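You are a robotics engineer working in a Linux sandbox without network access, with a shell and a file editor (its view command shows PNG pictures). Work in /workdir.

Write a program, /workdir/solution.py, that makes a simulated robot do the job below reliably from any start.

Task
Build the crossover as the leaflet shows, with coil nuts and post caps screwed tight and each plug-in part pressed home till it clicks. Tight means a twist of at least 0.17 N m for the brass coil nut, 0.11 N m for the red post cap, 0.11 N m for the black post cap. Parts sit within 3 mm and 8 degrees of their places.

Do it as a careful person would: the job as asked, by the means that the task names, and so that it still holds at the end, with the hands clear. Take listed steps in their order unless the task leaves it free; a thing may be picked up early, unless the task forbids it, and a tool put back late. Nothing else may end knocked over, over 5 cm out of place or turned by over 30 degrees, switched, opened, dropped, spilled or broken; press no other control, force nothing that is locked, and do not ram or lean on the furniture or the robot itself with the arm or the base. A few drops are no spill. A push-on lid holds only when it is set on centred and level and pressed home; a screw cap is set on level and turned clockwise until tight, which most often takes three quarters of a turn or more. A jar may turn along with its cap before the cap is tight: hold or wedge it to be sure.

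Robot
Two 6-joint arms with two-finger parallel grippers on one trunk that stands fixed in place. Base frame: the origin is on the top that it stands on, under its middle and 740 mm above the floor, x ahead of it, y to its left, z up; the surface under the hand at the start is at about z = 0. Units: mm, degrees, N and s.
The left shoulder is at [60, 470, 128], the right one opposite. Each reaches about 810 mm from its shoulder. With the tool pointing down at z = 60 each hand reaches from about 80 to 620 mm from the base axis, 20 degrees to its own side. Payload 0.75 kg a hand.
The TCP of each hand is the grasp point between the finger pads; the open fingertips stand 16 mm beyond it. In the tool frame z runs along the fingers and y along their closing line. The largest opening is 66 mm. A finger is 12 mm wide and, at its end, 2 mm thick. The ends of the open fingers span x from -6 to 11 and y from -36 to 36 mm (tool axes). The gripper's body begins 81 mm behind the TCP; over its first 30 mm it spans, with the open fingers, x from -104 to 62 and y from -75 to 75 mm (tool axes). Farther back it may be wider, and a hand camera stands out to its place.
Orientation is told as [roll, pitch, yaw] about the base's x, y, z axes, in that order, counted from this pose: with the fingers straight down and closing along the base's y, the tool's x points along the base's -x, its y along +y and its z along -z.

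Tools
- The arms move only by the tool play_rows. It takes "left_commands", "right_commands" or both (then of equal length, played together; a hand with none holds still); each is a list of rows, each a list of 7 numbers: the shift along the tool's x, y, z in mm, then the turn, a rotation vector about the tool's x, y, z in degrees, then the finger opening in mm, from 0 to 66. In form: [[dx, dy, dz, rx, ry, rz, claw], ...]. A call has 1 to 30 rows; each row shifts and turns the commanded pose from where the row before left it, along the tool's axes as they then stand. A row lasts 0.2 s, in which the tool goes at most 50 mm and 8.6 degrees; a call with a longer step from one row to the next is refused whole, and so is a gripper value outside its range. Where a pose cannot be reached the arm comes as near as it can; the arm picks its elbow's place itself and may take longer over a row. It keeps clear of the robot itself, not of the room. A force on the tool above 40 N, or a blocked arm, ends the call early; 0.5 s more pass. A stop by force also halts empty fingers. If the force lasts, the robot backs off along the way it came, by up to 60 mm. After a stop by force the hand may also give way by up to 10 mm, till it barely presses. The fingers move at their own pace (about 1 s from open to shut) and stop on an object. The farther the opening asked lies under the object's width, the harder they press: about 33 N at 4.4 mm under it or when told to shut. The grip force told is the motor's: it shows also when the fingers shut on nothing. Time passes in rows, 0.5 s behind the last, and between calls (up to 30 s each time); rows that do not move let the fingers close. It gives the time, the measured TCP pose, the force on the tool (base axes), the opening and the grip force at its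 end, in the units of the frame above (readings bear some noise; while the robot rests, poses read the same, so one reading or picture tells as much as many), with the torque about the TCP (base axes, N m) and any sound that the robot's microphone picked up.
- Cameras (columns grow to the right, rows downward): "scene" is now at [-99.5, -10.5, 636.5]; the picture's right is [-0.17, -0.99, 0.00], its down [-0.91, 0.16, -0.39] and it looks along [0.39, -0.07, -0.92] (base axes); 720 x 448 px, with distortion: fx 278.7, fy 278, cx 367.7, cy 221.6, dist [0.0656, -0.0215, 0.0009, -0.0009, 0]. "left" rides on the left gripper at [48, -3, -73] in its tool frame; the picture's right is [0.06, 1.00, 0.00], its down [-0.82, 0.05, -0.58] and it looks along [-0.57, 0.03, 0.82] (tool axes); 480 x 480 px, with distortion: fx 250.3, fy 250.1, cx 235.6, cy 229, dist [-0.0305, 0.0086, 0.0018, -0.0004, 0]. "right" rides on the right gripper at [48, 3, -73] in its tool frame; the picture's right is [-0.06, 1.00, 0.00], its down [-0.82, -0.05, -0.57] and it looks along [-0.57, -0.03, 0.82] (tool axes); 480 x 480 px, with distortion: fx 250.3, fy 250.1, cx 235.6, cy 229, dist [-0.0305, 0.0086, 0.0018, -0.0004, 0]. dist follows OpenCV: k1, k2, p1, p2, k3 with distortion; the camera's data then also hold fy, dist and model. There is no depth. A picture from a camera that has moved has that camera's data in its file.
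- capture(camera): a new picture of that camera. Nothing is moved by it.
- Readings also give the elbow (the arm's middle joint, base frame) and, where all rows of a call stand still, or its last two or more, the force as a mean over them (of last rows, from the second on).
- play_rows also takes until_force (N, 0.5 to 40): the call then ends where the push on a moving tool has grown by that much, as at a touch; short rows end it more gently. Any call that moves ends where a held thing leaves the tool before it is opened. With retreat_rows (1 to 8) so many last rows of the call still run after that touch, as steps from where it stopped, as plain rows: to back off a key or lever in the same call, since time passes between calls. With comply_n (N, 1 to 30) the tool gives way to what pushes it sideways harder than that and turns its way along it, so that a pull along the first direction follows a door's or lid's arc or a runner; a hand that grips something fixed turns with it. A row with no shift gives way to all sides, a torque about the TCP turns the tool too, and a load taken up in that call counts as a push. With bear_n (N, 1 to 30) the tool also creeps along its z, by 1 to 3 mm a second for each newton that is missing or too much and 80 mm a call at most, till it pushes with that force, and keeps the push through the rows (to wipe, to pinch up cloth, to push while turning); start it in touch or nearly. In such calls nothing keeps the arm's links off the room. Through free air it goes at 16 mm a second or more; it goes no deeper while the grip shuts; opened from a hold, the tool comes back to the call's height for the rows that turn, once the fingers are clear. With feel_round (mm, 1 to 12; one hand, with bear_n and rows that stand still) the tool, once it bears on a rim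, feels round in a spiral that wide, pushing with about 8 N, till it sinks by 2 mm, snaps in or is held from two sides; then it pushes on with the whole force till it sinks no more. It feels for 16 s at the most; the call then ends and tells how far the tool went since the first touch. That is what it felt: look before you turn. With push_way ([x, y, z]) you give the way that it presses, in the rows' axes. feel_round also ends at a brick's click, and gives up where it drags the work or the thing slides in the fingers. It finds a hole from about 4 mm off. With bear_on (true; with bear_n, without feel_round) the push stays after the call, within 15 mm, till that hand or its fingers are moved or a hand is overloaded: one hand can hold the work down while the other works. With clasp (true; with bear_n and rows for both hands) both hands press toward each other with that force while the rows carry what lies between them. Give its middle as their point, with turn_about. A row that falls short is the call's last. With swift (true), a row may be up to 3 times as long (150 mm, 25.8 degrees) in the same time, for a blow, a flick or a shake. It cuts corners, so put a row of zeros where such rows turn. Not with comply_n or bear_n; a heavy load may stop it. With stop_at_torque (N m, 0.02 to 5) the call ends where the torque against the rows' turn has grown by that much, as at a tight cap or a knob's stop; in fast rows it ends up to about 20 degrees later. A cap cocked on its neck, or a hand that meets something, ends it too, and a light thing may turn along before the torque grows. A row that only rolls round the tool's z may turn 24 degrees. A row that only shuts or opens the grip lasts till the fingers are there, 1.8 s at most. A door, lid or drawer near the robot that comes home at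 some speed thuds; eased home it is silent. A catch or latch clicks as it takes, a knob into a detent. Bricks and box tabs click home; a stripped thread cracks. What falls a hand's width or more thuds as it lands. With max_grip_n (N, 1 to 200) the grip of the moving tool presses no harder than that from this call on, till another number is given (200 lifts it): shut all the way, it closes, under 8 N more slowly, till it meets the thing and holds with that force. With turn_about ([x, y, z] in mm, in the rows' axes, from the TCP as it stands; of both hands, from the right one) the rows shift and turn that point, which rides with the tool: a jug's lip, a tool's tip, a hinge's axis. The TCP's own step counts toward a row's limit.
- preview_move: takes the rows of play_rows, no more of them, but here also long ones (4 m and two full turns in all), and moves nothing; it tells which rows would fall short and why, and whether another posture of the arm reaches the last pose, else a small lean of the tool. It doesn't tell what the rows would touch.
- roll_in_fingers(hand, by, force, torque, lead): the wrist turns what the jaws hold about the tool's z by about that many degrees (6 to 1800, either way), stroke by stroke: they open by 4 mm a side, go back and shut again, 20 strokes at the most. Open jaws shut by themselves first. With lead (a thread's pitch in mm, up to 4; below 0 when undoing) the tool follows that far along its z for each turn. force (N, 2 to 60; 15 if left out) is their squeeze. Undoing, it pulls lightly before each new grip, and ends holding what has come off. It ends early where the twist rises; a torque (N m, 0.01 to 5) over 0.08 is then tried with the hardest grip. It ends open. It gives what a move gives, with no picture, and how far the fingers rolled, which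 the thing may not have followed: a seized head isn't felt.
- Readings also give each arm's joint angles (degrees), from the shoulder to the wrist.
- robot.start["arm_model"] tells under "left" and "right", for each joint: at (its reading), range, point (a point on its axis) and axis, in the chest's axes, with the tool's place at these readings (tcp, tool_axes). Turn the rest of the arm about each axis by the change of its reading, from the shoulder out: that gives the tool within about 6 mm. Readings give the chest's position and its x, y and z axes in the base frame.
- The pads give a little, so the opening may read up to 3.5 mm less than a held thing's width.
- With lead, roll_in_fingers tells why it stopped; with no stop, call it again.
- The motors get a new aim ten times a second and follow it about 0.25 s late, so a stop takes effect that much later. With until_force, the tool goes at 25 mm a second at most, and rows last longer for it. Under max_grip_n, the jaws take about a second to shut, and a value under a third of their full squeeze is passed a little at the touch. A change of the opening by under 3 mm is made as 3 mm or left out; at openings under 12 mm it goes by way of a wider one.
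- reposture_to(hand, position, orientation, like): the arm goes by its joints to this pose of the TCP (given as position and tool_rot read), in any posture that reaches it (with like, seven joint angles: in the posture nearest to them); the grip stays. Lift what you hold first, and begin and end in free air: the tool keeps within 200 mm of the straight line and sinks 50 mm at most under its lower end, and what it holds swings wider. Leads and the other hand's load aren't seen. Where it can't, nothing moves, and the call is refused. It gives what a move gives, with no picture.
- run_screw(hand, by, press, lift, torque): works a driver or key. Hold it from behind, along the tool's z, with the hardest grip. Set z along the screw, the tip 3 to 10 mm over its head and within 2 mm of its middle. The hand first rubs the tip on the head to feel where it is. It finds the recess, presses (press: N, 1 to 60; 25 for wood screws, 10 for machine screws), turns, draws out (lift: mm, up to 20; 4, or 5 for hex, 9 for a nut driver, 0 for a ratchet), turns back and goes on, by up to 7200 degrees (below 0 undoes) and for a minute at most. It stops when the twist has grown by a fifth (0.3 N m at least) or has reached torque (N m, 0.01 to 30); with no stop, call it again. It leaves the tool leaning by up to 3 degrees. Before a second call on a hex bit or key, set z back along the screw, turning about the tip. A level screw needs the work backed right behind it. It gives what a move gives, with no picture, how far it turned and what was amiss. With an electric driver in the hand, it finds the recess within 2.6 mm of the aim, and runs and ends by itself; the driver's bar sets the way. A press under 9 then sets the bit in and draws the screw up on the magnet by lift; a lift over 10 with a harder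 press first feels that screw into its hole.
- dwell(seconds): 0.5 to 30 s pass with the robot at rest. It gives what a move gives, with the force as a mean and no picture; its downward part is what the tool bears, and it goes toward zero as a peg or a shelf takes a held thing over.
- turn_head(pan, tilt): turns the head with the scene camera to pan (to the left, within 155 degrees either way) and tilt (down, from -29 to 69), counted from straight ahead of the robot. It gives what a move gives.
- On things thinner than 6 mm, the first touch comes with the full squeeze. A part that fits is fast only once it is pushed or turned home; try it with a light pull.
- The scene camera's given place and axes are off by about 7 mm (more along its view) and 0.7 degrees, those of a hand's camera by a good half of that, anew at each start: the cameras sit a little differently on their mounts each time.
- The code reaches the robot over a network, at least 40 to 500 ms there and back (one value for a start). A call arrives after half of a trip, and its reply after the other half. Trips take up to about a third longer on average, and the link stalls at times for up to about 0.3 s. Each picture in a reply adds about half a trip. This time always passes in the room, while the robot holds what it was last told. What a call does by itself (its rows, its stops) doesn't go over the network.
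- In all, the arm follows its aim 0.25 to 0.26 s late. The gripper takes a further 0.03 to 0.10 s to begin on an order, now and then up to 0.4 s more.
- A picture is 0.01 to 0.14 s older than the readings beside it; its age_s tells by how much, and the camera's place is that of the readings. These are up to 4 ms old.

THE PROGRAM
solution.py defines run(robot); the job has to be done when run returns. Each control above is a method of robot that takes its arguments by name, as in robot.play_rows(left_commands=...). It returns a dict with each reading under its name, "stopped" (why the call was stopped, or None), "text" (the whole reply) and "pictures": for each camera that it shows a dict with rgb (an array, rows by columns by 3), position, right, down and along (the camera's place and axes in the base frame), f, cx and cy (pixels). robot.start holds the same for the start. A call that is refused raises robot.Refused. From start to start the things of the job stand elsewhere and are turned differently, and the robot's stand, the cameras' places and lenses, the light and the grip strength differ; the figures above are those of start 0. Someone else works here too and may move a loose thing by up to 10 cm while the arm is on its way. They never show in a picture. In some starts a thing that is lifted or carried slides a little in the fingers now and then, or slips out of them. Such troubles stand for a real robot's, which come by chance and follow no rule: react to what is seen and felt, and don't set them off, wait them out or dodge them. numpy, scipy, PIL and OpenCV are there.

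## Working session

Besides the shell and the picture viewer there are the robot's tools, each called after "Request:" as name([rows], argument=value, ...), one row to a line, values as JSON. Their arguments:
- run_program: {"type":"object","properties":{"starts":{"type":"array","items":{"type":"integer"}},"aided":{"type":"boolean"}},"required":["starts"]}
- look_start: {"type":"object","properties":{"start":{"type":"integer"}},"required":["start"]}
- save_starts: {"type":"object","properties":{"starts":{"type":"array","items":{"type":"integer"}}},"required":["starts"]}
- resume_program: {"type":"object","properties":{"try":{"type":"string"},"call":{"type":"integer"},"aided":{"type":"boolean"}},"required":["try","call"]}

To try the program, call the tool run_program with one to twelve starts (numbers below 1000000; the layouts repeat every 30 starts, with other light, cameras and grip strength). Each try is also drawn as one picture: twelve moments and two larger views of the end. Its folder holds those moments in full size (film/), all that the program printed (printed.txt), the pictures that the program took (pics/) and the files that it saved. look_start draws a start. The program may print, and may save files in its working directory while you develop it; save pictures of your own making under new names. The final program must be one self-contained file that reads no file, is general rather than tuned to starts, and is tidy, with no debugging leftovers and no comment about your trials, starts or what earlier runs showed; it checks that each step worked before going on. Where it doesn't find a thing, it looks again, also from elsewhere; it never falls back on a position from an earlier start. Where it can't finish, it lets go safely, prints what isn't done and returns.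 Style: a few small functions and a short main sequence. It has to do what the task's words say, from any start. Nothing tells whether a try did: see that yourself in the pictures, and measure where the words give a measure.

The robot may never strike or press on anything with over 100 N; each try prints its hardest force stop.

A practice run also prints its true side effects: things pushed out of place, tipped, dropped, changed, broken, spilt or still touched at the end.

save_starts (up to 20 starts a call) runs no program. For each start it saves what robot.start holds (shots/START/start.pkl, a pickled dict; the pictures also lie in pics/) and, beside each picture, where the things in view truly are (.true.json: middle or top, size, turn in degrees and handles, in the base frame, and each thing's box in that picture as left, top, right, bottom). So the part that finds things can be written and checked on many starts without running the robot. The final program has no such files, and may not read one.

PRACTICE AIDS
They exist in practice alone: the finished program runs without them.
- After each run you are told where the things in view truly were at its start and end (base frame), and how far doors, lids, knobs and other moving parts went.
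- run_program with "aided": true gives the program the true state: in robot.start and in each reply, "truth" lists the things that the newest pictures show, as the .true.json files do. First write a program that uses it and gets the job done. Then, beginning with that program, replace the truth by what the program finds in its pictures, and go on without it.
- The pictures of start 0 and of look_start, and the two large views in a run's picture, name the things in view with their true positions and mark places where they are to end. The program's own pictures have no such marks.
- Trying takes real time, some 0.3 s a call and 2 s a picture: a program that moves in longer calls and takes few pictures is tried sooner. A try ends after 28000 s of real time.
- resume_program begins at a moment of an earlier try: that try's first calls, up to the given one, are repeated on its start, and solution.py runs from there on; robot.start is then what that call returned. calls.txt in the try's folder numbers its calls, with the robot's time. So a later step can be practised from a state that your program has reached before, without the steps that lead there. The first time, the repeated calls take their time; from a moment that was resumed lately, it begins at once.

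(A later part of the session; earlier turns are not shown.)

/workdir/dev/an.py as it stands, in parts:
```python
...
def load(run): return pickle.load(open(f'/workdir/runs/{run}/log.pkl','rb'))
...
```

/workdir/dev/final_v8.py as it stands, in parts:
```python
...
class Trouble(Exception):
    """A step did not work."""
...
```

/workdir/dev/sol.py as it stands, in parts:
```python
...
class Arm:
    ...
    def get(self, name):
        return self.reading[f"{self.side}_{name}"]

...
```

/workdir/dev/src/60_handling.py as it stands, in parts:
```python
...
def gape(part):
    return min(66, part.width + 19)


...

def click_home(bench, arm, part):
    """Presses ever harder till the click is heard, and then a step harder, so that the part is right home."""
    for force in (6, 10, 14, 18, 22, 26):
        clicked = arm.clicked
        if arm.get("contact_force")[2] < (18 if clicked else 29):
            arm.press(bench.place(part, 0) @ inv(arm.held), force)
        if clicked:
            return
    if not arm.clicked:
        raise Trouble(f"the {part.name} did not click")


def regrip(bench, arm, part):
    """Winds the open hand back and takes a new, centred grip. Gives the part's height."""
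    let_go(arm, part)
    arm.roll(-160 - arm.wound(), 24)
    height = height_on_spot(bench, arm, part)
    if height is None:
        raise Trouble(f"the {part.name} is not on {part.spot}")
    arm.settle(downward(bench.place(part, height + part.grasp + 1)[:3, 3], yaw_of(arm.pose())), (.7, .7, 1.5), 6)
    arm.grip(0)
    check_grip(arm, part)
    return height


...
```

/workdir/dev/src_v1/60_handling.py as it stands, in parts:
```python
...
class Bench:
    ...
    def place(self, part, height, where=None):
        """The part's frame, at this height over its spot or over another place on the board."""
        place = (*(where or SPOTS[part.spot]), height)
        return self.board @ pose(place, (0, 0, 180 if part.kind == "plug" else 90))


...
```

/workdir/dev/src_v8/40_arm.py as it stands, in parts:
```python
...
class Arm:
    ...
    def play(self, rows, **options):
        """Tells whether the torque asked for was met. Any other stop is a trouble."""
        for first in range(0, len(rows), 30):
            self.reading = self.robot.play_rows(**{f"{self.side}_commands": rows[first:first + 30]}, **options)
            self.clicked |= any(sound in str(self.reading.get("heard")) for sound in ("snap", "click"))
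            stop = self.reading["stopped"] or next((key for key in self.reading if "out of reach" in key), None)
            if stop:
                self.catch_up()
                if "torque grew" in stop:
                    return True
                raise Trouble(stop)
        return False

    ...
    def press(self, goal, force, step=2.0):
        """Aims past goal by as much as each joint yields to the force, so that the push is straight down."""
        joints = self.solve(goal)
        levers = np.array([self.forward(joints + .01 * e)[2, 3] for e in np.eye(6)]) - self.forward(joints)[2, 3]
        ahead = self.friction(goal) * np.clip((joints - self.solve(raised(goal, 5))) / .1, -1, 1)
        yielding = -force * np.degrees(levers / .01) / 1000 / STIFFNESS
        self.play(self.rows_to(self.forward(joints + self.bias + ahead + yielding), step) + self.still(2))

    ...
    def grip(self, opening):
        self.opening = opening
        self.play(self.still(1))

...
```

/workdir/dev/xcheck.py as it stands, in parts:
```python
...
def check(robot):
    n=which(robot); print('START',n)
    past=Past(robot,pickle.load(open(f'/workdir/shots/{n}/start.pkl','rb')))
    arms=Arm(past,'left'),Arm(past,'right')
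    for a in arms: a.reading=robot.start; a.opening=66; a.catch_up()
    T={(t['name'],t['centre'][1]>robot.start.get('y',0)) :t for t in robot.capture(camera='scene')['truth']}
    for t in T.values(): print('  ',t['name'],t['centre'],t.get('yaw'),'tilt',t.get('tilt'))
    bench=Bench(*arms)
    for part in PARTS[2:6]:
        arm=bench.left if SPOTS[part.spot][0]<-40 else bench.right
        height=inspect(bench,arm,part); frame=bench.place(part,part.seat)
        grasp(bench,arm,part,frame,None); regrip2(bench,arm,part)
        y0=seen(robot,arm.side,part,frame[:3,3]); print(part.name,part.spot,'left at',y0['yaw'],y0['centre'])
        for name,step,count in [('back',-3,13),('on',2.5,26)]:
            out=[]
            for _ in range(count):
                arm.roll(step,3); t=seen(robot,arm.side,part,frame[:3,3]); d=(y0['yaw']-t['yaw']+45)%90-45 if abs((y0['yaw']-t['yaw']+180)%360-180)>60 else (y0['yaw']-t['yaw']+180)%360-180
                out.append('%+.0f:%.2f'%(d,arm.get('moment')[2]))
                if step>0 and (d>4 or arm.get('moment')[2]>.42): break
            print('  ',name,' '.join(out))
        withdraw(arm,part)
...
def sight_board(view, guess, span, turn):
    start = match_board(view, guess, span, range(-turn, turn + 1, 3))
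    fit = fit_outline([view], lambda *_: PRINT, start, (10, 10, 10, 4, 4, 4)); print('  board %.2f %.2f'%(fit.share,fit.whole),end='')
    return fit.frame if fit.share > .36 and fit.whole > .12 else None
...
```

```bash
cd /workdir/dev; sed -i "s/for t in T.values(): print('  ',t\['name'\],t\['centre'\],t.get('yaw'),'tilt',t.get('tilt'))/LEFT[:]=['%s %s %s\/%s'%(t['name'],[int(c) for c in t['centre']],t.get('yaw'),t.get('tilt')) for t in T.values() if not any(w in t['name'] for w in ('tray','cloth','leaflet'))]/; s/; print('  board %.2f %.2f'%(fit.share,fit.whole),end='')//" xcheck.py
cat >> xcheck.py <<'E'
LEFT=[]
def run(robot):
    try: check(robot)
    except BaseException: traceback.print_exc(file=sys.stdout)
    print('AS LEFT:','; '.join(LEFT))
E
grep -n "LEFT" xcheck.py | cut -c1-150; (cat src/*.py; echo "RUN='045'"; cat xcheck.py) > ../solution.py; python3 -m py_compile ../solution.py; rm -rf ../__pycache__; for s in 301 302 309 311 313 318; do echo $s $(tail -1 ../runs/045_start$s/calls.txt); done
```

```text
22:    LEFT[:]=['%s %s %s/%s'%(t['name'],[int(c) for c in t['centre']],t.get('yaw'),t.get('tilt')) for t in T.values() if not any(w in t['name'] for w
50:LEFT=[]
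54:    print('AS LEFT:','; '.join(LEFT))
301 616 1058.4 s play_rows
302 1361 2771.0 s play_rows
309 713 1329.5 s play_rows
311 974 1882.2 s play_rows
313 570 986.0 s play_rows
318 535 1062.6 s play_rows
```

Request:
resume_program(try="045_start309", call=713, aided=true)

```text
start 309: the program ran to its end; ended at 1726 s after 391 calls; force stops 0; side effects: none; picture: runs/047_start309/film.png
truly, at the start (base frame, mm): large coil middle [419.0, 323.0, 18.0], turned -96.0 degrees; small coil middle [411.0, 235.0, 15.0], turned -96.0 degrees; brass coil nut middle [347.0, 328.0, 12.0], turned -96.0 degrees; brass coil nut middle [340.0, 248.0, 12.0], turned -96.0 degrees; blue plug-in capacitor middle [390.0, -271.0, 37.0], turned -86.0 degrees; red capacitor middle [266.0, -280.0, 32.0], turned -86.0 degrees; yellow capacitor middle [328.0, -276.0, 27.0], turned -86.0 degrees; white resistor middle [384.0, -191.0, 25.0], turned -86.0 degrees; green resistor middle [260.0, -200.0, 24.0], turned -86.0 degrees; orange fuse middle [322.0, -196.0, 27.0], turned -86.0 degrees; red post cap middle [280.0, 254.0, 15.0], turned -96.0 degrees; black post cap middle [288.0, 333.0, 15.0], turned -96.0 degrees; blue parts tray middle [355.0, 287.0, 7.0], turned -96.0 degrees; crossover board middle [340.0, 25.0, 29.0], turned -90.0 degrees; grey parts tray middle [325.0, -236.0, 10.0], turned -86.0 degrees; crossover leaflet middle [597.0, 55.0, 133.0], turned -93.0 degrees
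truly, at the end (base frame, mm): large coil middle [373.0, 114.0, 35.0], turned -96.0 degrees; small coil middle [375.0, -64.0, 32.0], turned -107.0 degrees; brass coil nut middle [374.0, 113.0, 54.0], turned -117.0 degrees; brass coil nut middle [375.0, -65.0, 48.0], turned -118.0 degrees; blue plug-in capacitor middle [390.0, 47.0, 40.0], turned -90.0 degrees; red capacitor middle [390.0, -5.0, 35.0], turned -90.0 degrees; yellow capacitor middle [338.0, 47.0, 30.0], turned -90.0 degrees; green resistor middle [286.0, -5.0, 27.0], turned -90.0 degrees; orange fuse middle [287.0, -65.0, 30.0], turned -90.0 degrees; red post cap middle [286.0, 130.0, 40.0], turned -146.0 degrees; black post cap middle [286.0, 73.0, 40.0], turned -119.0 degrees; crossover board middle [338.0, 25.0, 29.0], turned -90.0 degrees; grey parts tray middle [326.0, -235.0, 10.0], turned -86.0 degrees; blue parts tray middle [355.0, 287.0, 7.0], turned -96.0 degrees; crossover leaflet middle [597.0, 55.0, 133.0], turned -93.0 degrees
START 309
  cal 0.39
  cal 0.44
brass coil nut L1 left at -113.0 [374.0, 113.0, 54.0]
   back -1:-0.33 -4:-0.28 -7:-0.18 -11:-0.12 -14:-0.17 -17:-0.09 -21:-0.01 -23:-0.04 -27:-0.01 -30:-0.02 -33:0.01 -36:-0.05 -39:-0.04
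   on -37:0.03 -35:0.04 -33:0.00 -30:0.03 -28:0.05 -25:0.02 -23:0.04 -20:0.06 -18:0.08 -16:0.11 -14:0.11 -12:0.15 -10:0.17 -9:0.14 -7:0.21 -5:0.27 -3:0.27 -2:0.32 -1:0.33 +1:0.37 +2:0.36 +3:0.40 +4:0.37 +4:0.40 +4:0.34 +4:0.30
brass coil nut L2 left at -112.0 [375.0, -65.0, 48.0]
   back -2:-0.23 -5:-0.21 -8:-0.18 -11:-0.16 -14:-0.13 -17:-0.15 -20:-0.10 -23:-0.03 -27:-0.07 -30:-0.02 -33:-0.02 -36:0.00 -39:-0.03
   on -37:0.03 -35:0.01 -32:0.02 -30:0.00 -28:0.03 -25:0.03 -23:0.06 -21:0.05 -18:0.10 -16:0.14 -14:0.14 -12:0.17 -10:0.17 -8:0.14 -6:0.15 -4:0.23 -2:0.30 +0:0.27 +1:0.29 +3:0.34 +4:0.41 +6:0.41
red post cap IN+ left at -146.0 [286.0, 130.0, 40.0]
   back -2:-0.20 -5:-0.20 -8:-0.19 -11:-0.18 -14:-0.17 -17:-0.12 -20:-0.06 -24:-0.07 -26:-0.03 -30:-0.02 -33:-0.02 -36:-0.02 -39:-0.03
   on -37:-0.02 -34:0.02 -32:0.02 -29:0.00 -27:0.02 -25:0.05 -23:0.05 -20:0.09 -18:0.10 -15:0.08 -13:0.15 -11:0.16 -9:0.20 -7:0.18 -4:0.20 -2:0.21 +0:0.19 +0:0.43
black post cap IN- left at -119.0 [286.0, 73.0, 40.0]
   back -2:-0.19 -5:-0.21 -8:-0.15 -11:-0.19 -14:-0.15 -17:-0.14 -20:-0.09 -23:-0.03 -26:-0.07 -30:-0.02 -33:-0.03 -36:-0.01 -39:-0.02
   on -36:0.05 -34:0.02 -32:0.05 -29:0.06 -27:0.02 -24:0.06 -22:0.06 -19:0.10 -17:0.07 -15:0.11 -13:0.14 -10:0.18 -8:0.19 -8:0.08 -8:0.10 -8:0.12 -6:0.17 -4:0.18 -2:0.21 +0:0.20 +0:0.30 +0:0.36 +0:0.43
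AS LEFT: large coil [373, 114, 35] -96.0/0; small coil [375, -64, 32] -107.0/0; brass coil nut [374, 113, 54] -113.0/0; brass coil nut [375, -65, 48] -112.0/0; blue plug-in capacitor [390, 47, 40] -90.0/0; red capacitor [391, -5, 35] -90.0/0; yellow capacitor [338, 47, 30] -90.0/0; white resistor [339, -5, 28] -90.0/0; green resistor [287, -6, 27] -90.0/0; orange fuse [287, -65, 30] -90.0/0; red post cap [286, 130, 40] -146.0/0; black post cap [286, 73, 40] -119.0/0; crossover board [338, 25, 29] -90.0/0
```

Request:
resume_program(try="045_start311", call=974, aided=true)

```text
start 311: the program ran to its end; ended at 2230 s after 318 calls; force stops 1, the hardest at 44 N; side effects: none; picture: runs/048_start311/film.png
truly, at the start (base frame, mm): large coil middle [355.0, 312.0, 18.0], turned -95.0 degrees; small coil middle [347.0, 224.0, 15.0], turned -95.0 degrees; brass coil nut middle [283.0, 316.0, 12.0], turned -95.0 degrees; brass coil nut middle [276.0, 236.0, 12.0], turned -95.0 degrees; blue plug-in capacitor middle [356.0, -285.0, 37.0], turned -94.0 degrees; red capacitor middle [232.0, -276.0, 32.0], turned -94.0 degrees; yellow capacitor middle [294.0, -281.0, 27.0], turned -94.0 degrees; white resistor middle [362.0, -206.0, 25.0], turned -94.0 degrees; green resistor middle [238.0, -196.0, 24.0], turned -94.0 degrees; orange fuse middle [300.0, -201.0, 27.0], turned -94.0 degrees; red post cap middle [216.0, 242.0, 15.0], turned -95.0 degrees; black post cap middle [223.0, 321.0, 15.0], turned -95.0 degrees; blue parts tray middle [291.0, 275.0, 7.0], turned -95.0 degrees; crossover leaflet middle [556.0, 70.0, 133.0], turned -87.0 degrees; crossover board middle [290.0, 25.0, 29.0], turned -90.0 degrees; grey parts tray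 middle [297.0, -241.0, 10.0], turned -94.0 degrees
truly, at the end (base frame, mm): large coil middle [326.0, 114.0, 35.0], turned -101.0 degrees; small coil middle [324.0, -65.0, 32.0], turned -96.0 degrees; brass coil nut middle [325.0, -64.0, 48.0], turned -175.0 degrees; brass coil nut middle [326.0, 114.0, 54.0], turned -31.0 degrees; blue plug-in capacitor middle [341.0, 47.0, 40.0], turned -90.0 degrees; red capacitor middle [341.0, -5.0, 35.0], turned -90.0 degrees; yellow capacitor middle [289.0, 48.0, 30.0], turned -90.0 degrees; white resistor middle [289.0, -4.0, 28.0], turned -90.0 degrees; green resistor middle [237.0, -4.0, 27.0], turned -90.0 degrees; orange fuse middle [237.0, -64.0, 30.0], turned -90.0 degrees; red post cap middle [238.0, 131.0, 40.0], turned -95.0 degrees; black post cap middle [238.0, 74.0, 40.0], turned -99.0 degrees; crossover board middle [289.0, 26.0, 29.0], turned -90.0 degrees; grey parts tray middle [297.0, -240.0, 10.0], turned -94.0 degrees; blue parts tray middle [291.0, 275.0, 7.0], turned -95.0 degrees; crossover leaflet middle [556.0, 70.0, 133.0], turned -87.0 degrees
START 311
  cal 0.55
  cal 0.53
brass coil nut L1 left at -26.0 [326.0, 114.0, 54.0]
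   back +0:-0.10 +0:-0.03 +0:-0.10 +0:-0.21 -1:-0.28 -5:-0.19 -8:-0.18 -11:-0.11 -14:-0.11 -17:-0.07 -20:-0.04 -23:-0.06 -27:-0.02
   on -25:0.03 -22:0.02 -20:0.07 -17:0.08 -15:0.10 -13:0.13 -11:0.14 -8:0.21 -6:0.20 -4:0.23 -2:0.24 -1:0.30 +1:0.28 +2:0.35 +4:0.37 +5:0.39
brass coil nut L2 left at -170.0 [325.0, -64.0, 48.0]
   back +0:-0.12 +0:-0.04 -1:-0.12 -1:-0.25 -3:-0.29 -7:-0.20 -10:-0.16 -13:-0.18 -16:-0.09 -19:-0.09 -22:-0.09 -25:-0.05 -28:-0.05
   on -26:0.01 -24:0.06 -22:0.11 -19:0.11 -17:0.17 -14:0.08 -12:0.13 -10:0.16 -7:0.20 -5:0.21 -3:0.21 -1:0.25 +0:0.30 +2:0.34 +3:0.38 +5:0.39
red post cap IN+ left at -95.0 [238.0, 131.0, 40.0]
   back -1:-0.26 -4:-0.20 -5:-0.16 -5:-0.10 -5:-0.14 -7:-0.20 -9:-0.18 -12:-0.13 -15:-0.15 -17:-0.17 -21:-0.12 -23:-0.08 -26:-0.04
   on -24:0.05 -22:0.10 -20:0.10 -17:0.09 -15:0.14 -13:0.21 -10:0.14 -8:0.17 -6:0.21 -3:0.20 +0:0.24 +1:0.31 +1:0.43
black post cap IN- left at -98.0 [238.0, 74.0, 40.0]
   back +0:-0.03 +0:-0.10 +0:-0.13 -2:-0.22 -4:-0.25 -8:-0.18 -10:-0.17 -13:-0.13 -16:-0.11 -19:-0.09 -22:-0.09 -25:-0.04 -28:-0.03
   on -27:0.04 -24:0.07 -22:0.08 -19:0.07 -17:0.10 -14:0.12 -12:0.18 -10:0.19 -7:0.22 -5:0.23 -2:0.20 +0:0.23 +1:0.30 +1:0.35 +1:0.48
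AS LEFT: large coil [326, 114, 35] -101.0/0; small coil [325, -65, 32] -96.0/0; brass coil nut [325, -64, 48] -170.0/0; brass coil nut [326, 114, 54] -26.0/0; blue plug-in capacitor [341, 47, 40] -90.0/0; red capacitor [341, -5, 35] -90.0/0; yellow capacitor [289, 48, 30] -90.0/0; white resistor [289, -5, 28] -90.0/0; green resistor [237, -4, 27] -90.0/0; orange fuse [237, -64, 29] -90.0/0; red post cap [238, 131, 40] -95.0/0; black post cap [238, 74, 40] -98.0/0; crossover board [289, 26, 29] -90.0/0
```

Request:
resume_program(try="045_start313", call=570, aided=true)

```text
start 313: the program ran to its end; ended at 1319 s after 384 calls; force stops 0; side effects: none; picture: runs/049_start313/film.png
truly, at the start (base frame, mm): large coil middle [348.0, 328.0, 18.0], turned -92.0 degrees; small coil middle [345.0, 240.0, 15.0], turned -92.0 degrees; brass coil nut middle [276.0, 328.0, 12.0], turned -92.0 degrees; brass coil nut middle [273.0, 248.0, 12.0], turned -92.0 degrees; blue plug-in capacitor middle [332.0, -306.0, 37.0], turned -96.0 degrees; red capacitor middle [209.0, -293.0, 32.0], turned -96.0 degrees; yellow capacitor middle [270.0, -300.0, 27.0], turned -96.0 degrees; white resistor middle [341.0, -227.0, 25.0], turned -96.0 degrees; green resistor middle [217.0, -213.0, 24.0], turned -96.0 degrees; orange fuse middle [279.0, -220.0, 27.0], turned -96.0 degrees; red post cap middle [213.0, 250.0, 15.0], turned -92.0 degrees; black post cap middle [216.0, 330.0, 15.0], turned -92.0 degrees; crossover board middle [290.0, 25.0, 29.0], turned -90.0 degrees; blue parts tray middle [286.0, 287.0, 7.0], turned -92.0 degrees; grey parts tray middle [275.0, -260.0, 10.0], turned -96.0 degrees; crossover leaflet middle [547.0, 55.0,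 133.0], turned -92.0 degrees
truly, at the end (base frame, mm): large coil middle [325.0, 113.0, 35.0], turned -92.0 degrees; small coil middle [325.0, -65.0, 32.0], turned -92.0 degrees; brass coil nut middle [325.0, -65.0, 48.0], turned -111.0 degrees; brass coil nut middle [325.0, 113.0, 54.0], turned -115.0 degrees; blue plug-in capacitor middle [341.0, 47.0, 40.0], turned -90.0 degrees; red capacitor middle [341.0, -5.0, 35.0], turned -90.0 degrees; yellow capacitor middle [289.0, 47.0, 30.0], turned -90.0 degrees; white resistor middle [289.0, -5.0, 28.0], turned -90.0 degrees; green resistor middle [237.0, -5.0, 27.0], turned -90.0 degrees; orange fuse middle [237.0, -65.0, 30.0], turned -90.0 degrees; red post cap middle [237.0, 130.0, 40.0], turned -92.0 degrees; black post cap middle [237.0, 73.0, 40.0], turned -92.0 degrees; crossover board middle [289.0, 25.0, 29.0], turned -90.0 degrees; grey parts tray middle [275.0, -259.0, 10.0], turned -96.0 degrees; blue parts tray middle [286.0, 287.0, 7.0], turned -92.0 degrees; crossover leaflet middle [547.0, 55.0, 133.0], turned -92.0 degrees
START 313
  cal 0.49
  cal 0.42
brass coil nut L1 left at -111.0 [325.0, 113.0, 54.0]
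   back -2:-0.27 -5:-0.26 -8:-0.22 -11:-0.17 -14:-0.16 -17:-0.10 -20:-0.07 -23:-0.02 -27:-0.04 -30:-0.02 -33:-0.02 -36:-0.02 -39:-0.03
   on -37:0.06 -35:0.02 -32:0.03 -30:0.02 -27:-0.01 -25:0.03 -23:0.09 -20:0.05 -18:0.09 -15:0.11 -13:0.10 -11:0.14 -9:0.15 -7:0.20 -6:0.28 -4:0.27 -2:0.30 -1:0.33 +1:0.34 +2:0.39 +3:0.41 +4:0.46
brass coil nut L2 left at -108.0 [325.0, -65.0, 48.0]
   back +0:-0.31 -4:-0.27 -7:-0.18 -10:-0.19 -13:-0.16 -16:-0.12 -19:-0.12 -22:-0.05 -25:-0.06 -28:-0.04 -31:-0.03 -34:-0.01 -37:-0.08
   on -35:0.05 -33:0.06 -31:0.00 -28:0.01 -26:0.09 -23:0.05 -21:0.10 -19:0.10 -16:0.13 -14:0.13 -12:0.17 -10:0.22 -8:0.21 -6:0.24 -3:0.24 -2:0.30 +0:0.32 +1:0.30 +3:0.43
red post cap IN+ left at -92.0 [237.0, 130.0, 40.0]
   back -3:-0.14 -5:-0.23 -8:-0.16 -12:-0.17 -14:-0.14 -17:-0.12 -21:-0.06 -24:-0.04 -27:-0.01 -30:-0.04 -33:-0.05 -36:0.00 -39:-0.02
   on -36:0.05 -34:0.04 -32:0.05 -29:0.05 -27:0.07 -24:0.05 -22:0.10 -20:0.09 -17:0.13 -15:0.17 -12:0.18 -10:0.23 -8:0.23 -5:0.20 -3:0.23 +0:0.25 +0:0.34 +0:0.29 +0:0.15 +0:0.22 +0:0.14 +0:0.04 +0:0.18 +0:0.24 +0:0.30 +0:0.44
black post cap IN- left at -92.0 [237.0, 73.0, 40.0]
   back -2:-0.24 -4:-0.24 -8:-0.16 -10:-0.15 -13:-0.17 -15:-0.12 -19:-0.16 -22:-0.04 -25:-0.05 -28:-0.04 -31:0.01 -33:-0.03 -37:-0.04
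   on -35:0.07 -32:0.00 -30:0.05 -27:0.01 -25:0.09 -23:0.10 -20:0.08 -18:0.06 -16:0.15 -13:0.16 -11:0.10 -8:0.17 -6:0.20 -4:0.17 -1:0.21 +0:0.35 +0:0.20 +0:0.23 +0:0.23 +0:0.17 +0:0.17 +0:0.14 +0:0.19 +0:0.18 +0:0.36 +0:0.47
AS LEFT: large coil [325, 113, 35] -92.0/0; small coil [325, -65, 32] -92.0/0; brass coil nut [325, -65, 48] -108.0/0; brass coil nut [325, 113, 54] -111.0/0; blue plug-in capacitor [341, 47, 40] -90.0/0; red capacitor [341, -5, 35] -90.0/0; yellow capacitor [289, 47, 30] -90.0/0; white resistor [289, -5, 28] -90.0/0; green resistor [237, -5, 27] -90.0/0; orange fuse [237, -65, 30] -90.0/0; red post cap [237, 130, 40] -92.0/0; black post cap [237, 73, 40] -92.0/0; crossover board [289, 25, 29] -90.0/0
```

Request:
resume_program(try="045_start318", call=535, aided=true)

```text
start 318: the program ran to its end; ended at 1457 s after 347 calls; force stops 0; side effects: none; picture: runs/050_start318/film.png
truly, at the start (base frame, mm): large coil middle [417.0, 313.0, 18.0], turned -96.0 degrees; small coil middle [407.0, 226.0, 15.0], turned -96.0 degrees; brass coil nut middle [345.0, 319.0, 12.0], turned -96.0 degrees; brass coil nut middle [336.0, 240.0, 12.0], turned -96.0 degrees; blue plug-in capacitor middle [405.0, -286.0, 37.0], turned -95.0 degrees; red capacitor middle [281.0, -274.0, 32.0], turned -95.0 degrees; yellow capacitor middle [343.0, -280.0, 27.0], turned -95.0 degrees; white resistor middle [412.0, -206.0, 25.0], turned -95.0 degrees; green resistor middle [289.0, -195.0, 24.0], turned -95.0 degrees; orange fuse middle [350.0, -200.0, 27.0], turned -95.0 degrees; red post cap middle [277.0, 247.0, 15.0], turned -96.0 degrees; black post cap middle [286.0, 326.0, 15.0], turned -96.0 degrees; grey parts tray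 middle [347.0, -240.0, 10.0], turned -95.0 degrees; blue parts tray middle [353.0, 278.0, 7.0], turned -96.0 degrees; crossover board middle [340.0, 25.0, 29.0], turned -90.0 degrees; crossover leaflet middle [609.0, 13.0, 133.0], turned -92.0 degrees
truly, at the end (base frame, mm): large coil middle [374.0, 114.0, 35.0], turned -96.0 degrees; small coil middle [374.0, -65.0, 32.0], turned -97.0 degrees; brass coil nut middle [374.0, 114.0, 54.0], turned -117.0 degrees; brass coil nut middle [375.0, -64.0, 48.0], turned -122.0 degrees; blue plug-in capacitor middle [390.0, 47.0, 40.0], turned -90.0 degrees; red capacitor middle [390.0, -5.0, 35.0], turned -90.0 degrees; yellow capacitor middle [338.0, 47.0, 30.0], turned -90.0 degrees; green resistor middle [286.0, -5.0, 27.0], turned -90.0 degrees; orange fuse middle [287.0, -65.0, 30.0], turned -90.0 degrees; red post cap middle [286.0, 131.0, 40.0], turned -97.0 degrees; black post cap middle [286.0, 74.0, 40.0], turned -97.0 degrees; crossover board middle [338.0, 26.0, 29.0], turned -90.0 degrees; grey parts tray middle [347.0, -240.0, 10.0], turned -95.0 degrees; blue parts tray middle [353.0, 278.0, 7.0], turned -96.0 degrees; crossover leaflet middle [609.0, 13.0, 133.0], turned -92.0 degrees
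START 318
  cal 0.64
  cal 0.65
brass coil nut L1 left at -115.0 [374.0, 114.0, 54.0]
   back -3:-0.23 -6:-0.18 -9:-0.18 -12:-0.10 -16:-0.07 -18:-0.05 -22:-0.06 -25:-0.04 -28:-0.03 -31:-0.01 -34:0.01 -37:-0.03 -40:0.02
   on -39:-0.03 -37:0.03 -34:0.02 -32:0.03 -30:0.01 -27:0.01 -25:0.02 -22:0.02 -20:0.07 -18:0.11 -16:0.08 -14:0.15 -12:0.05 -10:0.16 -8:0.19 -6:0.19 -5:0.24 -3:0.26 -1:0.28 +1:0.34 +2:0.44
brass coil nut L2 left at -118.0 [375.0, -64.0, 48.0]
   back -2:-0.33 -5:-0.24 -8:-0.22 -11:-0.18 -14:-0.17 -17:-0.16 -20:-0.13 -24:-0.09 -26:-0.07 -30:-0.06 -33:-0.02 -36:-0.04 -39:-0.02
   on -37:0.05 -35:0.03 -32:0.01 -30:-0.04 -28:0.03 -27:-0.02 -26:0.04 -25:0.02 -23:0.08 -21:0.08 -20:0.06 -18:0.13 -15:0.13 -14:0.17 -12:0.19 -9:0.17 -7:0.23 -6:0.23 -4:0.24 -3:0.33 -1:0.32 +1:0.37 +2:0.39 +3:0.41 +4:0.36 +4:0.40
red post cap IN+ left at -97.0 [286.0, 131.0, 40.0]
   back -1:-0.22 -1:-0.12 -1:-0.02 -2:-0.20 -4:-0.19 -7:-0.18 -10:-0.16 -13:-0.19 -16:-0.15 -19:-0.12 -22:-0.10 -25:-0.08 -28:-0.04
   on -27:0.06 -24:0.05 -22:0.06 -19:0.09 -17:0.14 -14:0.10 -12:0.11 -10:0.14 -7:0.22 -5:0.19 -2:0.18 +0:0.14 +0:0.42 +0:0.46
black post cap IN- left at -97.0 [286.0, 74.0, 40.0]
   back +0:-0.07 +0:-0.14 +0:-0.18 -3:-0.19 -5:-0.17 -7:-0.20 -10:-0.15 -13:-0.13 -16:-0.14 -19:-0.09 -22:-0.07 -25:-0.06 -28:-0.02
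   on -26:0.13 -24:0.07 -22:0.11 -19:0.13 -17:0.09 -14:0.09 -12:0.15 -9:0.19 -7:0.18 -5:0.23 -2:0.22 +0:0.19 +0:0.32 +0:0.44
AS LEFT: large coil [374, 114, 35] -96.0/0; small coil [374, -65, 32] -97.0/0; brass coil nut [374, 114, 54] -115.0/0; brass coil nut [375, -64, 48] -118.0/0; blue plug-in capacitor [390, 47, 40] -90.0/0; red capacitor [390, -5, 35] -90.0/0; yellow capacitor [338, 47, 30] -90.0/0; white resistor [338, -5, 28] -90.0/0; green resistor [286, -5, 27] -90.0/0; orange fuse [287, -65, 30] -90.0/0; red post cap [286, 131, 40] -97.0/0; black post cap [286, 74, 40] -97.0/0; crossover board [338, 26, 29] -90.0/0
```

Request:
resume_program(try="045_start301", call=616, aided=true)

```text
start 301: the program ran to its end; ended at 1395 s after 380 calls; force stops 0; side effects: none; picture: runs/051_start301/film.png
truly, at the start (base frame, mm): large coil middle [364.0, 341.0, 18.0], turned -89.0 degrees; small coil middle [367.0, 253.0, 15.0], turned -89.0 degrees; brass coil nut middle [293.0, 337.0, 12.0], turned -89.0 degrees; brass coil nut middle [294.0, 257.0, 12.0], turned -89.0 degrees; blue plug-in capacitor middle [348.0, -268.0, 37.0], turned -79.0 degrees; red capacitor middle [226.0, -292.0, 32.0], turned -79.0 degrees; yellow capacitor middle [287.0, -280.0, 27.0], turned -79.0 degrees; white resistor middle [333.0, -190.0, 25.0], turned -79.0 degrees; green resistor middle [211.0, -214.0, 24.0], turned -79.0 degrees; orange fuse middle [272.0, -202.0, 27.0], turned -79.0 degrees; red post cap middle [234.0, 255.0, 15.0], turned -89.0 degrees; black post cap middle [233.0, 335.0, 15.0], turned -89.0 degrees; crossover board middle [290.0, 25.0, 29.0], turned -90.0 degrees; grey parts tray middle [280.0, -241.0, 10.0], turned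 -79.0 degrees; crossover leaflet middle [551.0, 27.0, 133.0], turned -90.0 degrees; blue parts tray middle [305.0, 297.0, 7.0], turned -89.0 degrees
truly, at the end (base frame, mm): large coil middle [324.0, 114.0, 35.0], turned -85.0 degrees; small coil middle [323.0, -65.0, 32.0], turned -83.0 degrees; brass coil nut middle [324.0, 113.0, 54.0], turned -109.0 degrees; brass coil nut middle [324.0, -65.0, 48.0], turned -107.0 degrees; blue plug-in capacitor middle [340.0, 47.0, 42.0], turned -90.0 degrees; red capacitor middle [340.0, -5.0, 35.0], turned -90.0 degrees; yellow capacitor middle [288.0, 47.0, 30.0], turned -90.0 degrees; green resistor middle [236.0, -5.0, 27.0], turned -90.0 degrees; orange fuse middle [236.0, -65.0, 30.0], turned -90.0 degrees; red post cap middle [237.0, 131.0, 40.0], turned -89.0 degrees; black post cap middle [236.0, 74.0, 40.0], turned -89.0 degrees; crossover board middle [288.0, 25.0, 29.0], turned -90.0 degrees; grey parts tray middle [280.0, -241.0, 10.0], turned -79.0 degrees; blue parts tray middle [306.0, 297.0, 7.0], turned -89.0 degrees; crossover leaflet middle [551.0, 27.0, 133.0], turned -90.0 degrees
START 301
  cal 0.64
  cal 0.61
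brass coil nut L1 left at -111.0 [324.0, 113.0, 54.0]
   back +0:-0.37 -3:-0.37 -6:-0.29 -9:-0.24 -13:-0.15 -16:-0.12 -19:-0.10 -22:-0.10 -26:-0.02 -29:-0.06 -32:-0.03 -35:-0.08 -38:-0.02
   on -36:0.01 -34:0.04 -31:0.03 -29:0.04 -27:0.08 -24:0.10 -22:0.09 -20:0.11 -18:0.15 -16:0.18 -14:0.20 -12:0.22 -11:0.23 -9:0.27 -7:0.29 -5:0.31 -4:0.37 -2:0.43
brass coil nut L2 left at -101.0 [324.0, -65.0, 48.0]
   back +0:0.01 +0:-0.15 -1:-0.26 -4:-0.15 -7:-0.20 -10:-0.18 -13:-0.17 -16:-0.09 -19:-0.08 -22:-0.03 -25:-0.09 -28:-0.06 -31:-0.02
   on -29:0.04 -27:0.07 -25:0.06 -22:0.04 -20:0.11 -17:0.09 -15:0.11 -13:0.19 -10:0.13 -8:0.16 -5:0.19 -3:0.23 -1:0.26 +1:0.28 +2:0.38 +4:0.39 +6:0.39
red post cap IN+ left at -89.0 [237.0, 131.0, 40.0]
   back -2:-0.20 -5:-0.20 -8:-0.20 -11:-0.17 -14:-0.18 -17:-0.15 -20:-0.12 -23:-0.10 -26:-0.06 -29:-0.07 -32:-0.02 -35:-0.02 -38:-0.03
   on -36:0.02 -34:0.02 -31:0.03 -29:-0.03 -27:0.07 -24:0.04 -22:0.09 -19:0.06 -17:0.09 -14:0.11 -12:0.15 -10:0.13 -7:0.19 -5:0.22 -2:0.22 +0:0.20 +0:0.22 +0:0.21 +0:0.19 +0:0.13 +0:0.13 +0:0.18 +0:0.23 +0:0.30 +0:0.40 +0:0.51
black post cap IN- left at -89.0 [236.0, 74.0, 40.0]
   back -2:-0.24 -5:-0.26 -8:-0.21 -11:-0.15 -14:-0.13 -17:-0.11 -20:-0.08 -23:-0.10 -26:-0.08 -29:-0.02 -32:-0.03 -35:-0.05 -38:-0.07
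   on -36:0.03 -34:0.04 -31:0.03 -29:-0.01 -27:0.07 -24:0.05 -22:0.08 -19:0.09 -17:0.12 -14:0.13 -12:0.19 -10:0.18 -7:0.19 -5:0.19 -2:0.20 +0:0.24 +0:0.24 +0:0.16 +0:0.17 +0:0.13 +0:0.03 +0:0.16 +0:0.29 +0:0.43
AS LEFT: large coil [324, 114, 35] -85.0/0; small coil [323, -65, 32] -83.0/0; brass coil nut [324, 113, 54] -111.0/0; brass coil nut [324, -65, 48] -101.0/0; blue plug-in capacitor [340, 47, 42] -90.0/0; red capacitor [340, -5, 35] -90.0/0; yellow capacitor [288, 47, 30] -90.0/0; white resistor [288, -5, 28] -90.0/0; green resistor [236, -5, 27] -90.0/0; orange fuse [236, -65, 30] -90.0/0; red post cap [236, 131, 40] -89.0/0; black post cap [236, 74, 40] -89.0/0; crossover board [288, 26, 29] -90.0/0
```

```bash
cd /workdir; cp dev/final_v8.py solution.py; cmp solution.py runs/045_start301/solution.py && echo "final restored, identical to the tried one"; grep -nE "open\(|pickle|import |truth|print\(|start[0-9]|trial" solution.py
```

```text
final restored, identical to the tried one
1:from collections import namedtuple
2:from itertools import product
4:import cv2
5:import numpy as np
6:from numpy.linalg import inv, norm
7:from scipy.optimize import least_squares
8:from scipy.spatial.transform import Rotation
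203:def board_print():
218:PRINT = board_print()
1293:            print(f"A step went wrong: {trouble}.")
1303:        print(f"A step went wrong: {trouble}.")
1313:        print("The crossover is built.")
1315:        print(f"Stopped: {trouble}. Not done: " + ", ".join(f"{part.name} on {part.spot}" for part in todo))
```

```bash
cd /workdir; python3 - <<'E'
import glob,json,os
d='/workdir/runs/045_start301'
L=[l.split() for l in open(d+'/calls.txt')]
fs=sorted([f for f in glob.glob(d+'/pics/*.png') if not os.path.basename(f).startswith('000')],key=lambda f:int(os.path.basename(f).split('_')[0]))
it=iter(fs); t0=0
for l in L:
    n,t=int(l[0]),float(l[1]); s=''
    if l[3]=='capture':
        f=next(it); j=json.load(open(f[:-4]+'.json')); s=os.path.basename(f)+str([round(x,1) for x in j['position']])
    if 410<n<480: print(n,'%.1f'%(t-t0),l[3][:4],s,end=' | ' if not s else '\n')
    t0=t
E
```

```text
411 1.2 play  | 412 1.2 play  | 413 0.7 play  | 414 1.0 play  | 415 2.2 play  | 416 5.4 play  | 417 2.8 play  | 418 0.0 capt 467_right.png[241.5, -249.9, 215.3]
419 5.0 play  | 420 0.1 capt 469_right.png[363.2, -321.3, 160.7]
421 1.8 play  | 422 0.0 capt 471_right.png[362.0, -322.8, 159.0]
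423 2.5 play  | 424 1.4 play  | 425 0.1 capt 474_right.png[360.1, -323.2, 108.4]
426 1.3 play  | 427 2.2 play  | 428 4.4 play  | 429 0.1 capt 478_right.png[340.1, -15.2, 168.4]
430 2.4 play  | 431 0.1 capt 480_right.png[336.4, -5.4, 128.3]
432 1.7 play  | 433 1.7 play  | 434 1.4 play  | 435 1.6 play  | 436 1.6 play  | 437 1.5 play  | 438 1.6 play  | 439 1.6 play  | 440 1.6 play  | 441 1.4 play  | 442 4.0 play  | 443 2.3 play  | 444 2.0 play  | 445 2.0 play  | 446 2.0 play  | 447 2.0 play  | 448 1.1 play  | 449 2.2 play  | 450 4.2 play  | 451 0.1 capt 501_right.png[239.3, -249.5, 222.8]
452 5.1 play  | 453 0.0 capt 503_right.png[239.7, -339.7, 167.5]
454 1.9 play  | 455 0.1 capt 505_right.png[240.7, -340.5, 153.9]
456 2.4 play  | 457 1.4 play  | 458 0.0 capt 508_right.png[241.1, -340.4, 112.2]
459 1.3 play  | 460 2.2 play  | 461 4.4 play  | 462 0.1 capt 513_right.png[344.4, -50.4, 179.0]
463 2.2 play  | 464 0.1 capt 515_right.png[341.6, -54.9, 133.8]
465 1.5 play  | 466 4.0 play  | 467 1.3 play  | 468 1.8 play  | 469 0.1 capt 520_right.png[344.8, -54.2, 129.1]
470 1.5 play  | 471 1.4 play  | 472 4.0 play  | 473 1.4 play  | 474 1.8 play  | 475 0.0 capt 526_right.png[343.0, -55.1, 129.4]
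476 1.7 play  | 477 1.6 play  | 478 1.4 play  | 479 1.5 play  | 
```

```bash
cd /workdir; python3 - <<'E'
import pickle,glob,numpy as np
for d in sorted(glob.glob('runs/038_start*')):
    L=[e for e in pickle.load(open(d+'/log.pkl','rb')) if e['kind']=='play_rows']
    out=[]
    for i,e in enumerate(L):
        if e['reply'].get('heard') and 'snap' in str(e['reply']['heard']):
            s='right'
            z=[x['reply'][s+'_position'][2] for x in L[i-1:i+3]]; F=[x['reply'][s+'_contact_force'] for x in L[i-1:i+3]]
            out.append('dz%+.1f up%+.1f/%+.1f F%+.0f'%(z[1]-z[0],z[2]-z[1],z[3]-z[1],F[2][2]))
    print(d[-3:],' | '.join(out))
E
```

```text
151 dz-6.3 up-0.2/-2.3 F+6 | dz-4.0 up-0.1/+0.0 F-2 | dz-4.8 up+0.6/+0.8 F-6 | dz-1.6 up+0.2/+0.5 F-10 | dz-7.7 up-0.5/-0.4 F-3 | dz-2.3 up-0.1/-0.1 F+2
153 dz-4.4 up-0.1/-0.2 F-4 | dz-4.3 up-0.2/-0.1 F+0 | dz-4.0 up-0.1/+0.0 F-1 | dz-4.1 up-0.1/+0.1 F-1 | dz-4.1 up+0.0/+0.0 F-1 | dz-3.9 up+0.0/-0.1 F+2
154 dz-6.5 up-0.1/-0.1 F-6 | dz-4.5 up+0.2/-0.7 F+5 | dz-4.6 up+0.0/-2.5 F-1 | dz-4.4 up+0.2/+0.2 F-5 | dz-4.1 up+0.1/+0.7 F-4 | dz-4.9 up+0.1/+0.1 F-3
157 dz-4.2 up+0.2/+0.4 F+6 | dz-4.3 up+0.2/+0.4 F+2 | dz-5.5 up+0.1/+0.1 F+0 | dz-4.9 up-0.5/-0.4 F-5 | dz-3.9 up+0.2/+0.4 F-2 | dz-4.0 up+0.3/+0.5 F-5
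161 dz-4.5 up+0.3/-0.2 F+4 | dz-4.3 up+0.2/+0.3 F-8 | dz-4.2 up+0.2/+0.2 F+0 | dz-4.1 up+0.2/-0.1 F-2 | dz-4.0 up+0.2/+1.2 F-1 | dz-5.6 up+0.1/+0.2 F-3
163 dz-4.7 up+0.2/+3.2 F+6 | dz-4.0 up+0.1/+0.3 F-1 | dz-2.5 up+0.2/+0.3 F-3 | dz-4.7 up+0.1/+0.2 F-0 | dz-4.5 up+0.1/-0.1 F-1 | dz-4.0 up+0.1/+0.6 F-5
167 dz-3.9 up+0.2/+0.3 F+1 | dz-7.4 up+0.0/+0.0 F-7 | dz-5.6 up-0.2/+0.5 F-2 | dz-3.9 up+0.2/+0.2 F+1 | dz-3.8 up+0.2/+0.2 F-2 | dz-3.9 up+0.1/+0.3 F-0
172 dz-5.4 up-0.2/+0.0 F+3 | dz-4.5 up-0.2/+0.0 F-1 | dz-5.3 up-0.1/-0.1 F+3 | dz-4.0 up-0.1/+0.0 F+3 | dz-4.6 up-0.1/+0.0 F-5 | dz-3.8 up-0.1/-0.2 F+1
173 dz-5.0 up+1.6/+2.1 F-9 | dz-4.6 up+0.3/+0.5 F-3 | dz-2.3 up+0.2/+0.4 F-3 | dz-2.3 up+0.3/+0.2 F+6 | dz-5.9 up+0.1/+0.1 F+2 | dz-4.4 up+0.1/+0.2 F+1
174 dz-3.9 up+0.2/-1.7 F+1 | dz-3.9 up+0.3/-0.6 F+2 | dz-5.4 up-0.2/+1.4 F-4 | dz-4.9 up+0.2/+0.3 F-6 | dz-4.4 up+0.1/+0.0 F+3 | dz-4.0 up+0.2/+0.4 F+1
176 dz-4.5 up+0.1/+1.5 F-1 | dz-4.3 up+0.1/-0.2 F-4 | dz-5.5 up+0.0/-1.7 F+2 | dz-3.7 up+0.0/+1.3 F-7 | dz-3.8 up+0.1/+0.2 F-6 | dz-5.5 up-0.2/-1.0 F+4
178 dz-3.9 up-0.5/-1.0 F-4 | dz-6.0 up+0.2/+0.2 F+1 | dz-5.2 up+0.2/+0.7 F-6 | dz-5.1 up+0.2/+0.3 F-2 | dz-4.6 up+0.2/+0.4 F-3 | dz-4.4 up+0.2/+0.3 F+0
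```

```bash
cd /workdir; cat > solution.py <<'E'
import numpy as np
def blue(robot):
    for cam in ('right','scene','left'):
        T=[t for t in robot.capture(camera=cam).get('truth') or [] if t['name'].startswith('blue plug')]
        if T: return T[0]['centre'],T[0]['foot_top_z']
def run(robot):
    r=robot.start; print('at resume z',r['right_position'][2],'F',r['right_contact_force'],'gap',r['right_finger_gap'],r.get('heard'),blue(robot))
    for _ in range(16):
        r=robot.play_rows(right_commands=[[0,0,-4,0,0,0,0]]+[[0]*7]*2)
        print('z',r['right_position'][2],'F',r['right_contact_force'],r.get('heard'),r['stopped'],blue(robot))
E
```

```text
(no output)
```

Request:
resume_program(try="045_start301", call=446, aided=true)

```text
start 301: the program ran to its end; ended at 782 s after 33 calls; force stops 0; side effects: xo c1 is still touched; picture: runs/052_start301/film.png
truly, at the start (base frame, mm): large coil middle [364.0, 341.0, 18.0], turned -89.0 degrees; small coil middle [367.0, 253.0, 15.0], turned -89.0 degrees; brass coil nut middle [293.0, 337.0, 12.0], turned -89.0 degrees; brass coil nut middle [294.0, 257.0, 12.0], turned -89.0 degrees; blue plug-in capacitor middle [348.0, -268.0, 37.0], turned -79.0 degrees; red capacitor middle [226.0, -292.0, 32.0], turned -79.0 degrees; yellow capacitor middle [287.0, -280.0, 27.0], turned -79.0 degrees; white resistor middle [333.0, -190.0, 25.0], turned -79.0 degrees; green resistor middle [211.0, -214.0, 24.0], turned -79.0 degrees; orange fuse middle [272.0, -202.0, 27.0], turned -79.0 degrees; red post cap middle [234.0, 255.0, 15.0], turned -89.0 degrees; black post cap middle [233.0, 335.0, 15.0], turned -89.0 degrees; crossover board middle [290.0, 25.0, 29.0], turned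 -90.0 degrees; grey parts tray middle [280.0, -241.0, 10.0], turned -79.0 degrees; crossover leaflet middle [551.0, 27.0, 133.0], turned -90.0 degrees; blue parts tray middle [305.0, 297.0, 7.0], turned -89.0 degrees
truly, at the end (base frame, mm): large coil middle [321.0, 104.0, 35.0], turned -87.0 degrees; small coil middle [314.0, -75.0, 32.0], turned -85.0 degrees; brass coil nut middle [321.0, 103.0, 54.0], turned -113.0 degrees; brass coil nut middle [315.0, -75.0, 48.0], turned -103.0 degrees; blue plug-in capacitor middle [335.0, 34.0, 58.0], turned -92.0 degrees; red capacitor middle [226.0, -292.0, 32.0], turned -79.0 degrees; yellow capacitor middle [287.0, -280.0, 27.0], turned -79.0 degrees; white resistor middle [333.0, -190.0, 25.0], turned -79.0 degrees; green resistor middle [211.0, -214.0, 24.0], turned -79.0 degrees; orange fuse middle [272.0, -202.0, 27.0], turned -79.0 degrees; red post cap middle [234.0, 124.0, 40.0], turned -91.0 degrees; black post cap middle [232.0, 67.0, 40.0], turned -91.0 degrees; crossover board middle [282.0, 17.0, 29.0], turned -92.0 degrees; blue parts tray middle [306.0, 297.0, 7.0], turned -89.0 degrees; crossover leaflet middle [551.0, 27.0, 133.0], turned -90.0 degrees; grey parts tray middle [280.0, -241.0, 10.0], turned -79.0 degrees
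at resume z 39.9 F [3.2, 4.0, 22.1] gap 19.6 None ([340.0, 47.0, 39.0], [10.0, 69.0])
z 39.9 F [3.5, 8.2, 18.2] None None ([340.0, 47.0, 39.0], [10.0, 69.0])
z 39.9 F [3.5, 7.7, 12.9] None None ([340.0, 47.0, 39.0], [10.0, 69.0])
z 39.9 F [4.3, 9.7, 8.9] None None ([340.0, 47.0, 40.0], [10.0, 69.0])
z 39.9 F [5.1, 9.7, 8.2] None None ([340.0, 47.0, 40.0], [10.0, 69.0])
z 40.0 F [6.7, 12.9, 5.5] None None ([340.0, 46.0, 40.0], [10.0, 69.0])
z 40.2 F [5.4, 9.3, 2.3] None None ([339.0, 45.0, 40.0], [10.0, 70.0])
z 40.2 F [4.0, 7.4, -0.4] None None ([339.0, 44.0, 40.0], [10.0, 70.0])
z 40.5 F [2.9, 6.5, -1.2] None None ([338.0, 43.0, 40.0], [10.0, 70.0])
z 40.6 F [3.8, 7.7, -1.9] None None ([338.0, 42.0, 40.0], [10.0, 70.0])
z 40.8 F [1.8, 2.2, -5.7] None None ([337.0, 39.0, 40.0], [10.0, 70.0])
z 41.0 F [0.3, 1.3, -6.4] None None ([336.0, 37.0, 40.0], [10.0, 71.0])
z 41.4 F [2.2, 1.2, -8.0] None None ([336.0, 37.0, 41.0], [10.0, 71.0])
z 42.9 F [-1.0, -3.6, -11.1] None None ([335.0, 34.0, 42.0], [11.0, 73.0])
z 51.1 F [-3.9, -6.3, -1.3] pop None ([335.0, 34.0, 50.0], [19.0, 81.0])
z 55.9 F [-2.4, -3.6, -2.1] None None ([335.0, 34.0, 55.0], [24.0, 86.0])
z 58.6 F [-2.9, -5.3, -2.1] None None ([335.0, 34.0, 58.0], [27.0, 89.0])
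```

```bash
cd /workdir; cp dev/final_v8.py solution.py
```

```text
(no output)
```

```bash
cd /workdir/dev; python3 - <<'E'
p='src/60_handling.py'
s=open(p).read()
old=s[s.index('def click_home'):s.index('def regrip')]
new='''def click_home(bench, arm, part):
    """Presses ever harder till the click is heard, and then a step harder, so that the part is right home.

    The fingers open while the hand still bears down lightly, since a light pull would draw the part out again."""
    home = bench.place(part, 0) @ inv(arm.held)
    for force in (6, 10, 14, 18, 22, 26):
        clicked = arm.clicked
        if arm.get("contact_force")[2] < (18 if clicked else 29):
            arm.press(home, force)
        if clicked:
            break
    arm.press(home, 0, step=6)
    arm.grip(gape(part))
    if not arm.clicked:
        raise Trouble(f"the {part.name} did not click")


'''
open(p,'w').write(s.replace(old,new))
p='src/40_arm.py'
s=open(p).read()
old='''            self.clicked |= any(sound in str(self.reading.get("heard")) for sound in ("snap", "click"))
'''
new='''            heard = str(self.reading.get("heard"))
            self.clicked = "pop" not in heard and (self.clicked or "snap" in heard or "click" in heard)
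'''
assert old in s
open(p,'w').write(s.replace(old,new))
E
cp -r src src_v9; ./build.sh; python3 lint.py; cp ../solution.py final_v9.py; diff final_v8.py final_v9.py
```

```text
unused {'run'}
long [] 1324 lines
553c553,554
<             self.clicked |= any(sound in str(self.reading.get("heard")) for sound in ("snap", "click"))
---
>             heard = str(self.reading.get("heard"))
>             self.clicked = "pop" not in heard and (self.clicked or "snap" in heard or "click" in heard)
998c999,1002
<     """Presses ever harder till the click is heard, and then a step harder, so that the part is right home."""
---
>     """Presses ever harder till the click is heard, and then a step harder, so that the part is right home.
> 
>     The fingers open while the hand still bears down lightly, since a light pull would draw the part out again."""
>     home = bench.place(part, 0) @ inv(arm.held)
1002c1006
<             arm.press(bench.place(part, 0) @ inv(arm.held), force)
---
>             arm.press(home, force)
1004c1008,1010
<             return
---
>             break
>     arm.press(home, 0, step=6)
>     arm.grip(gape(part))
```

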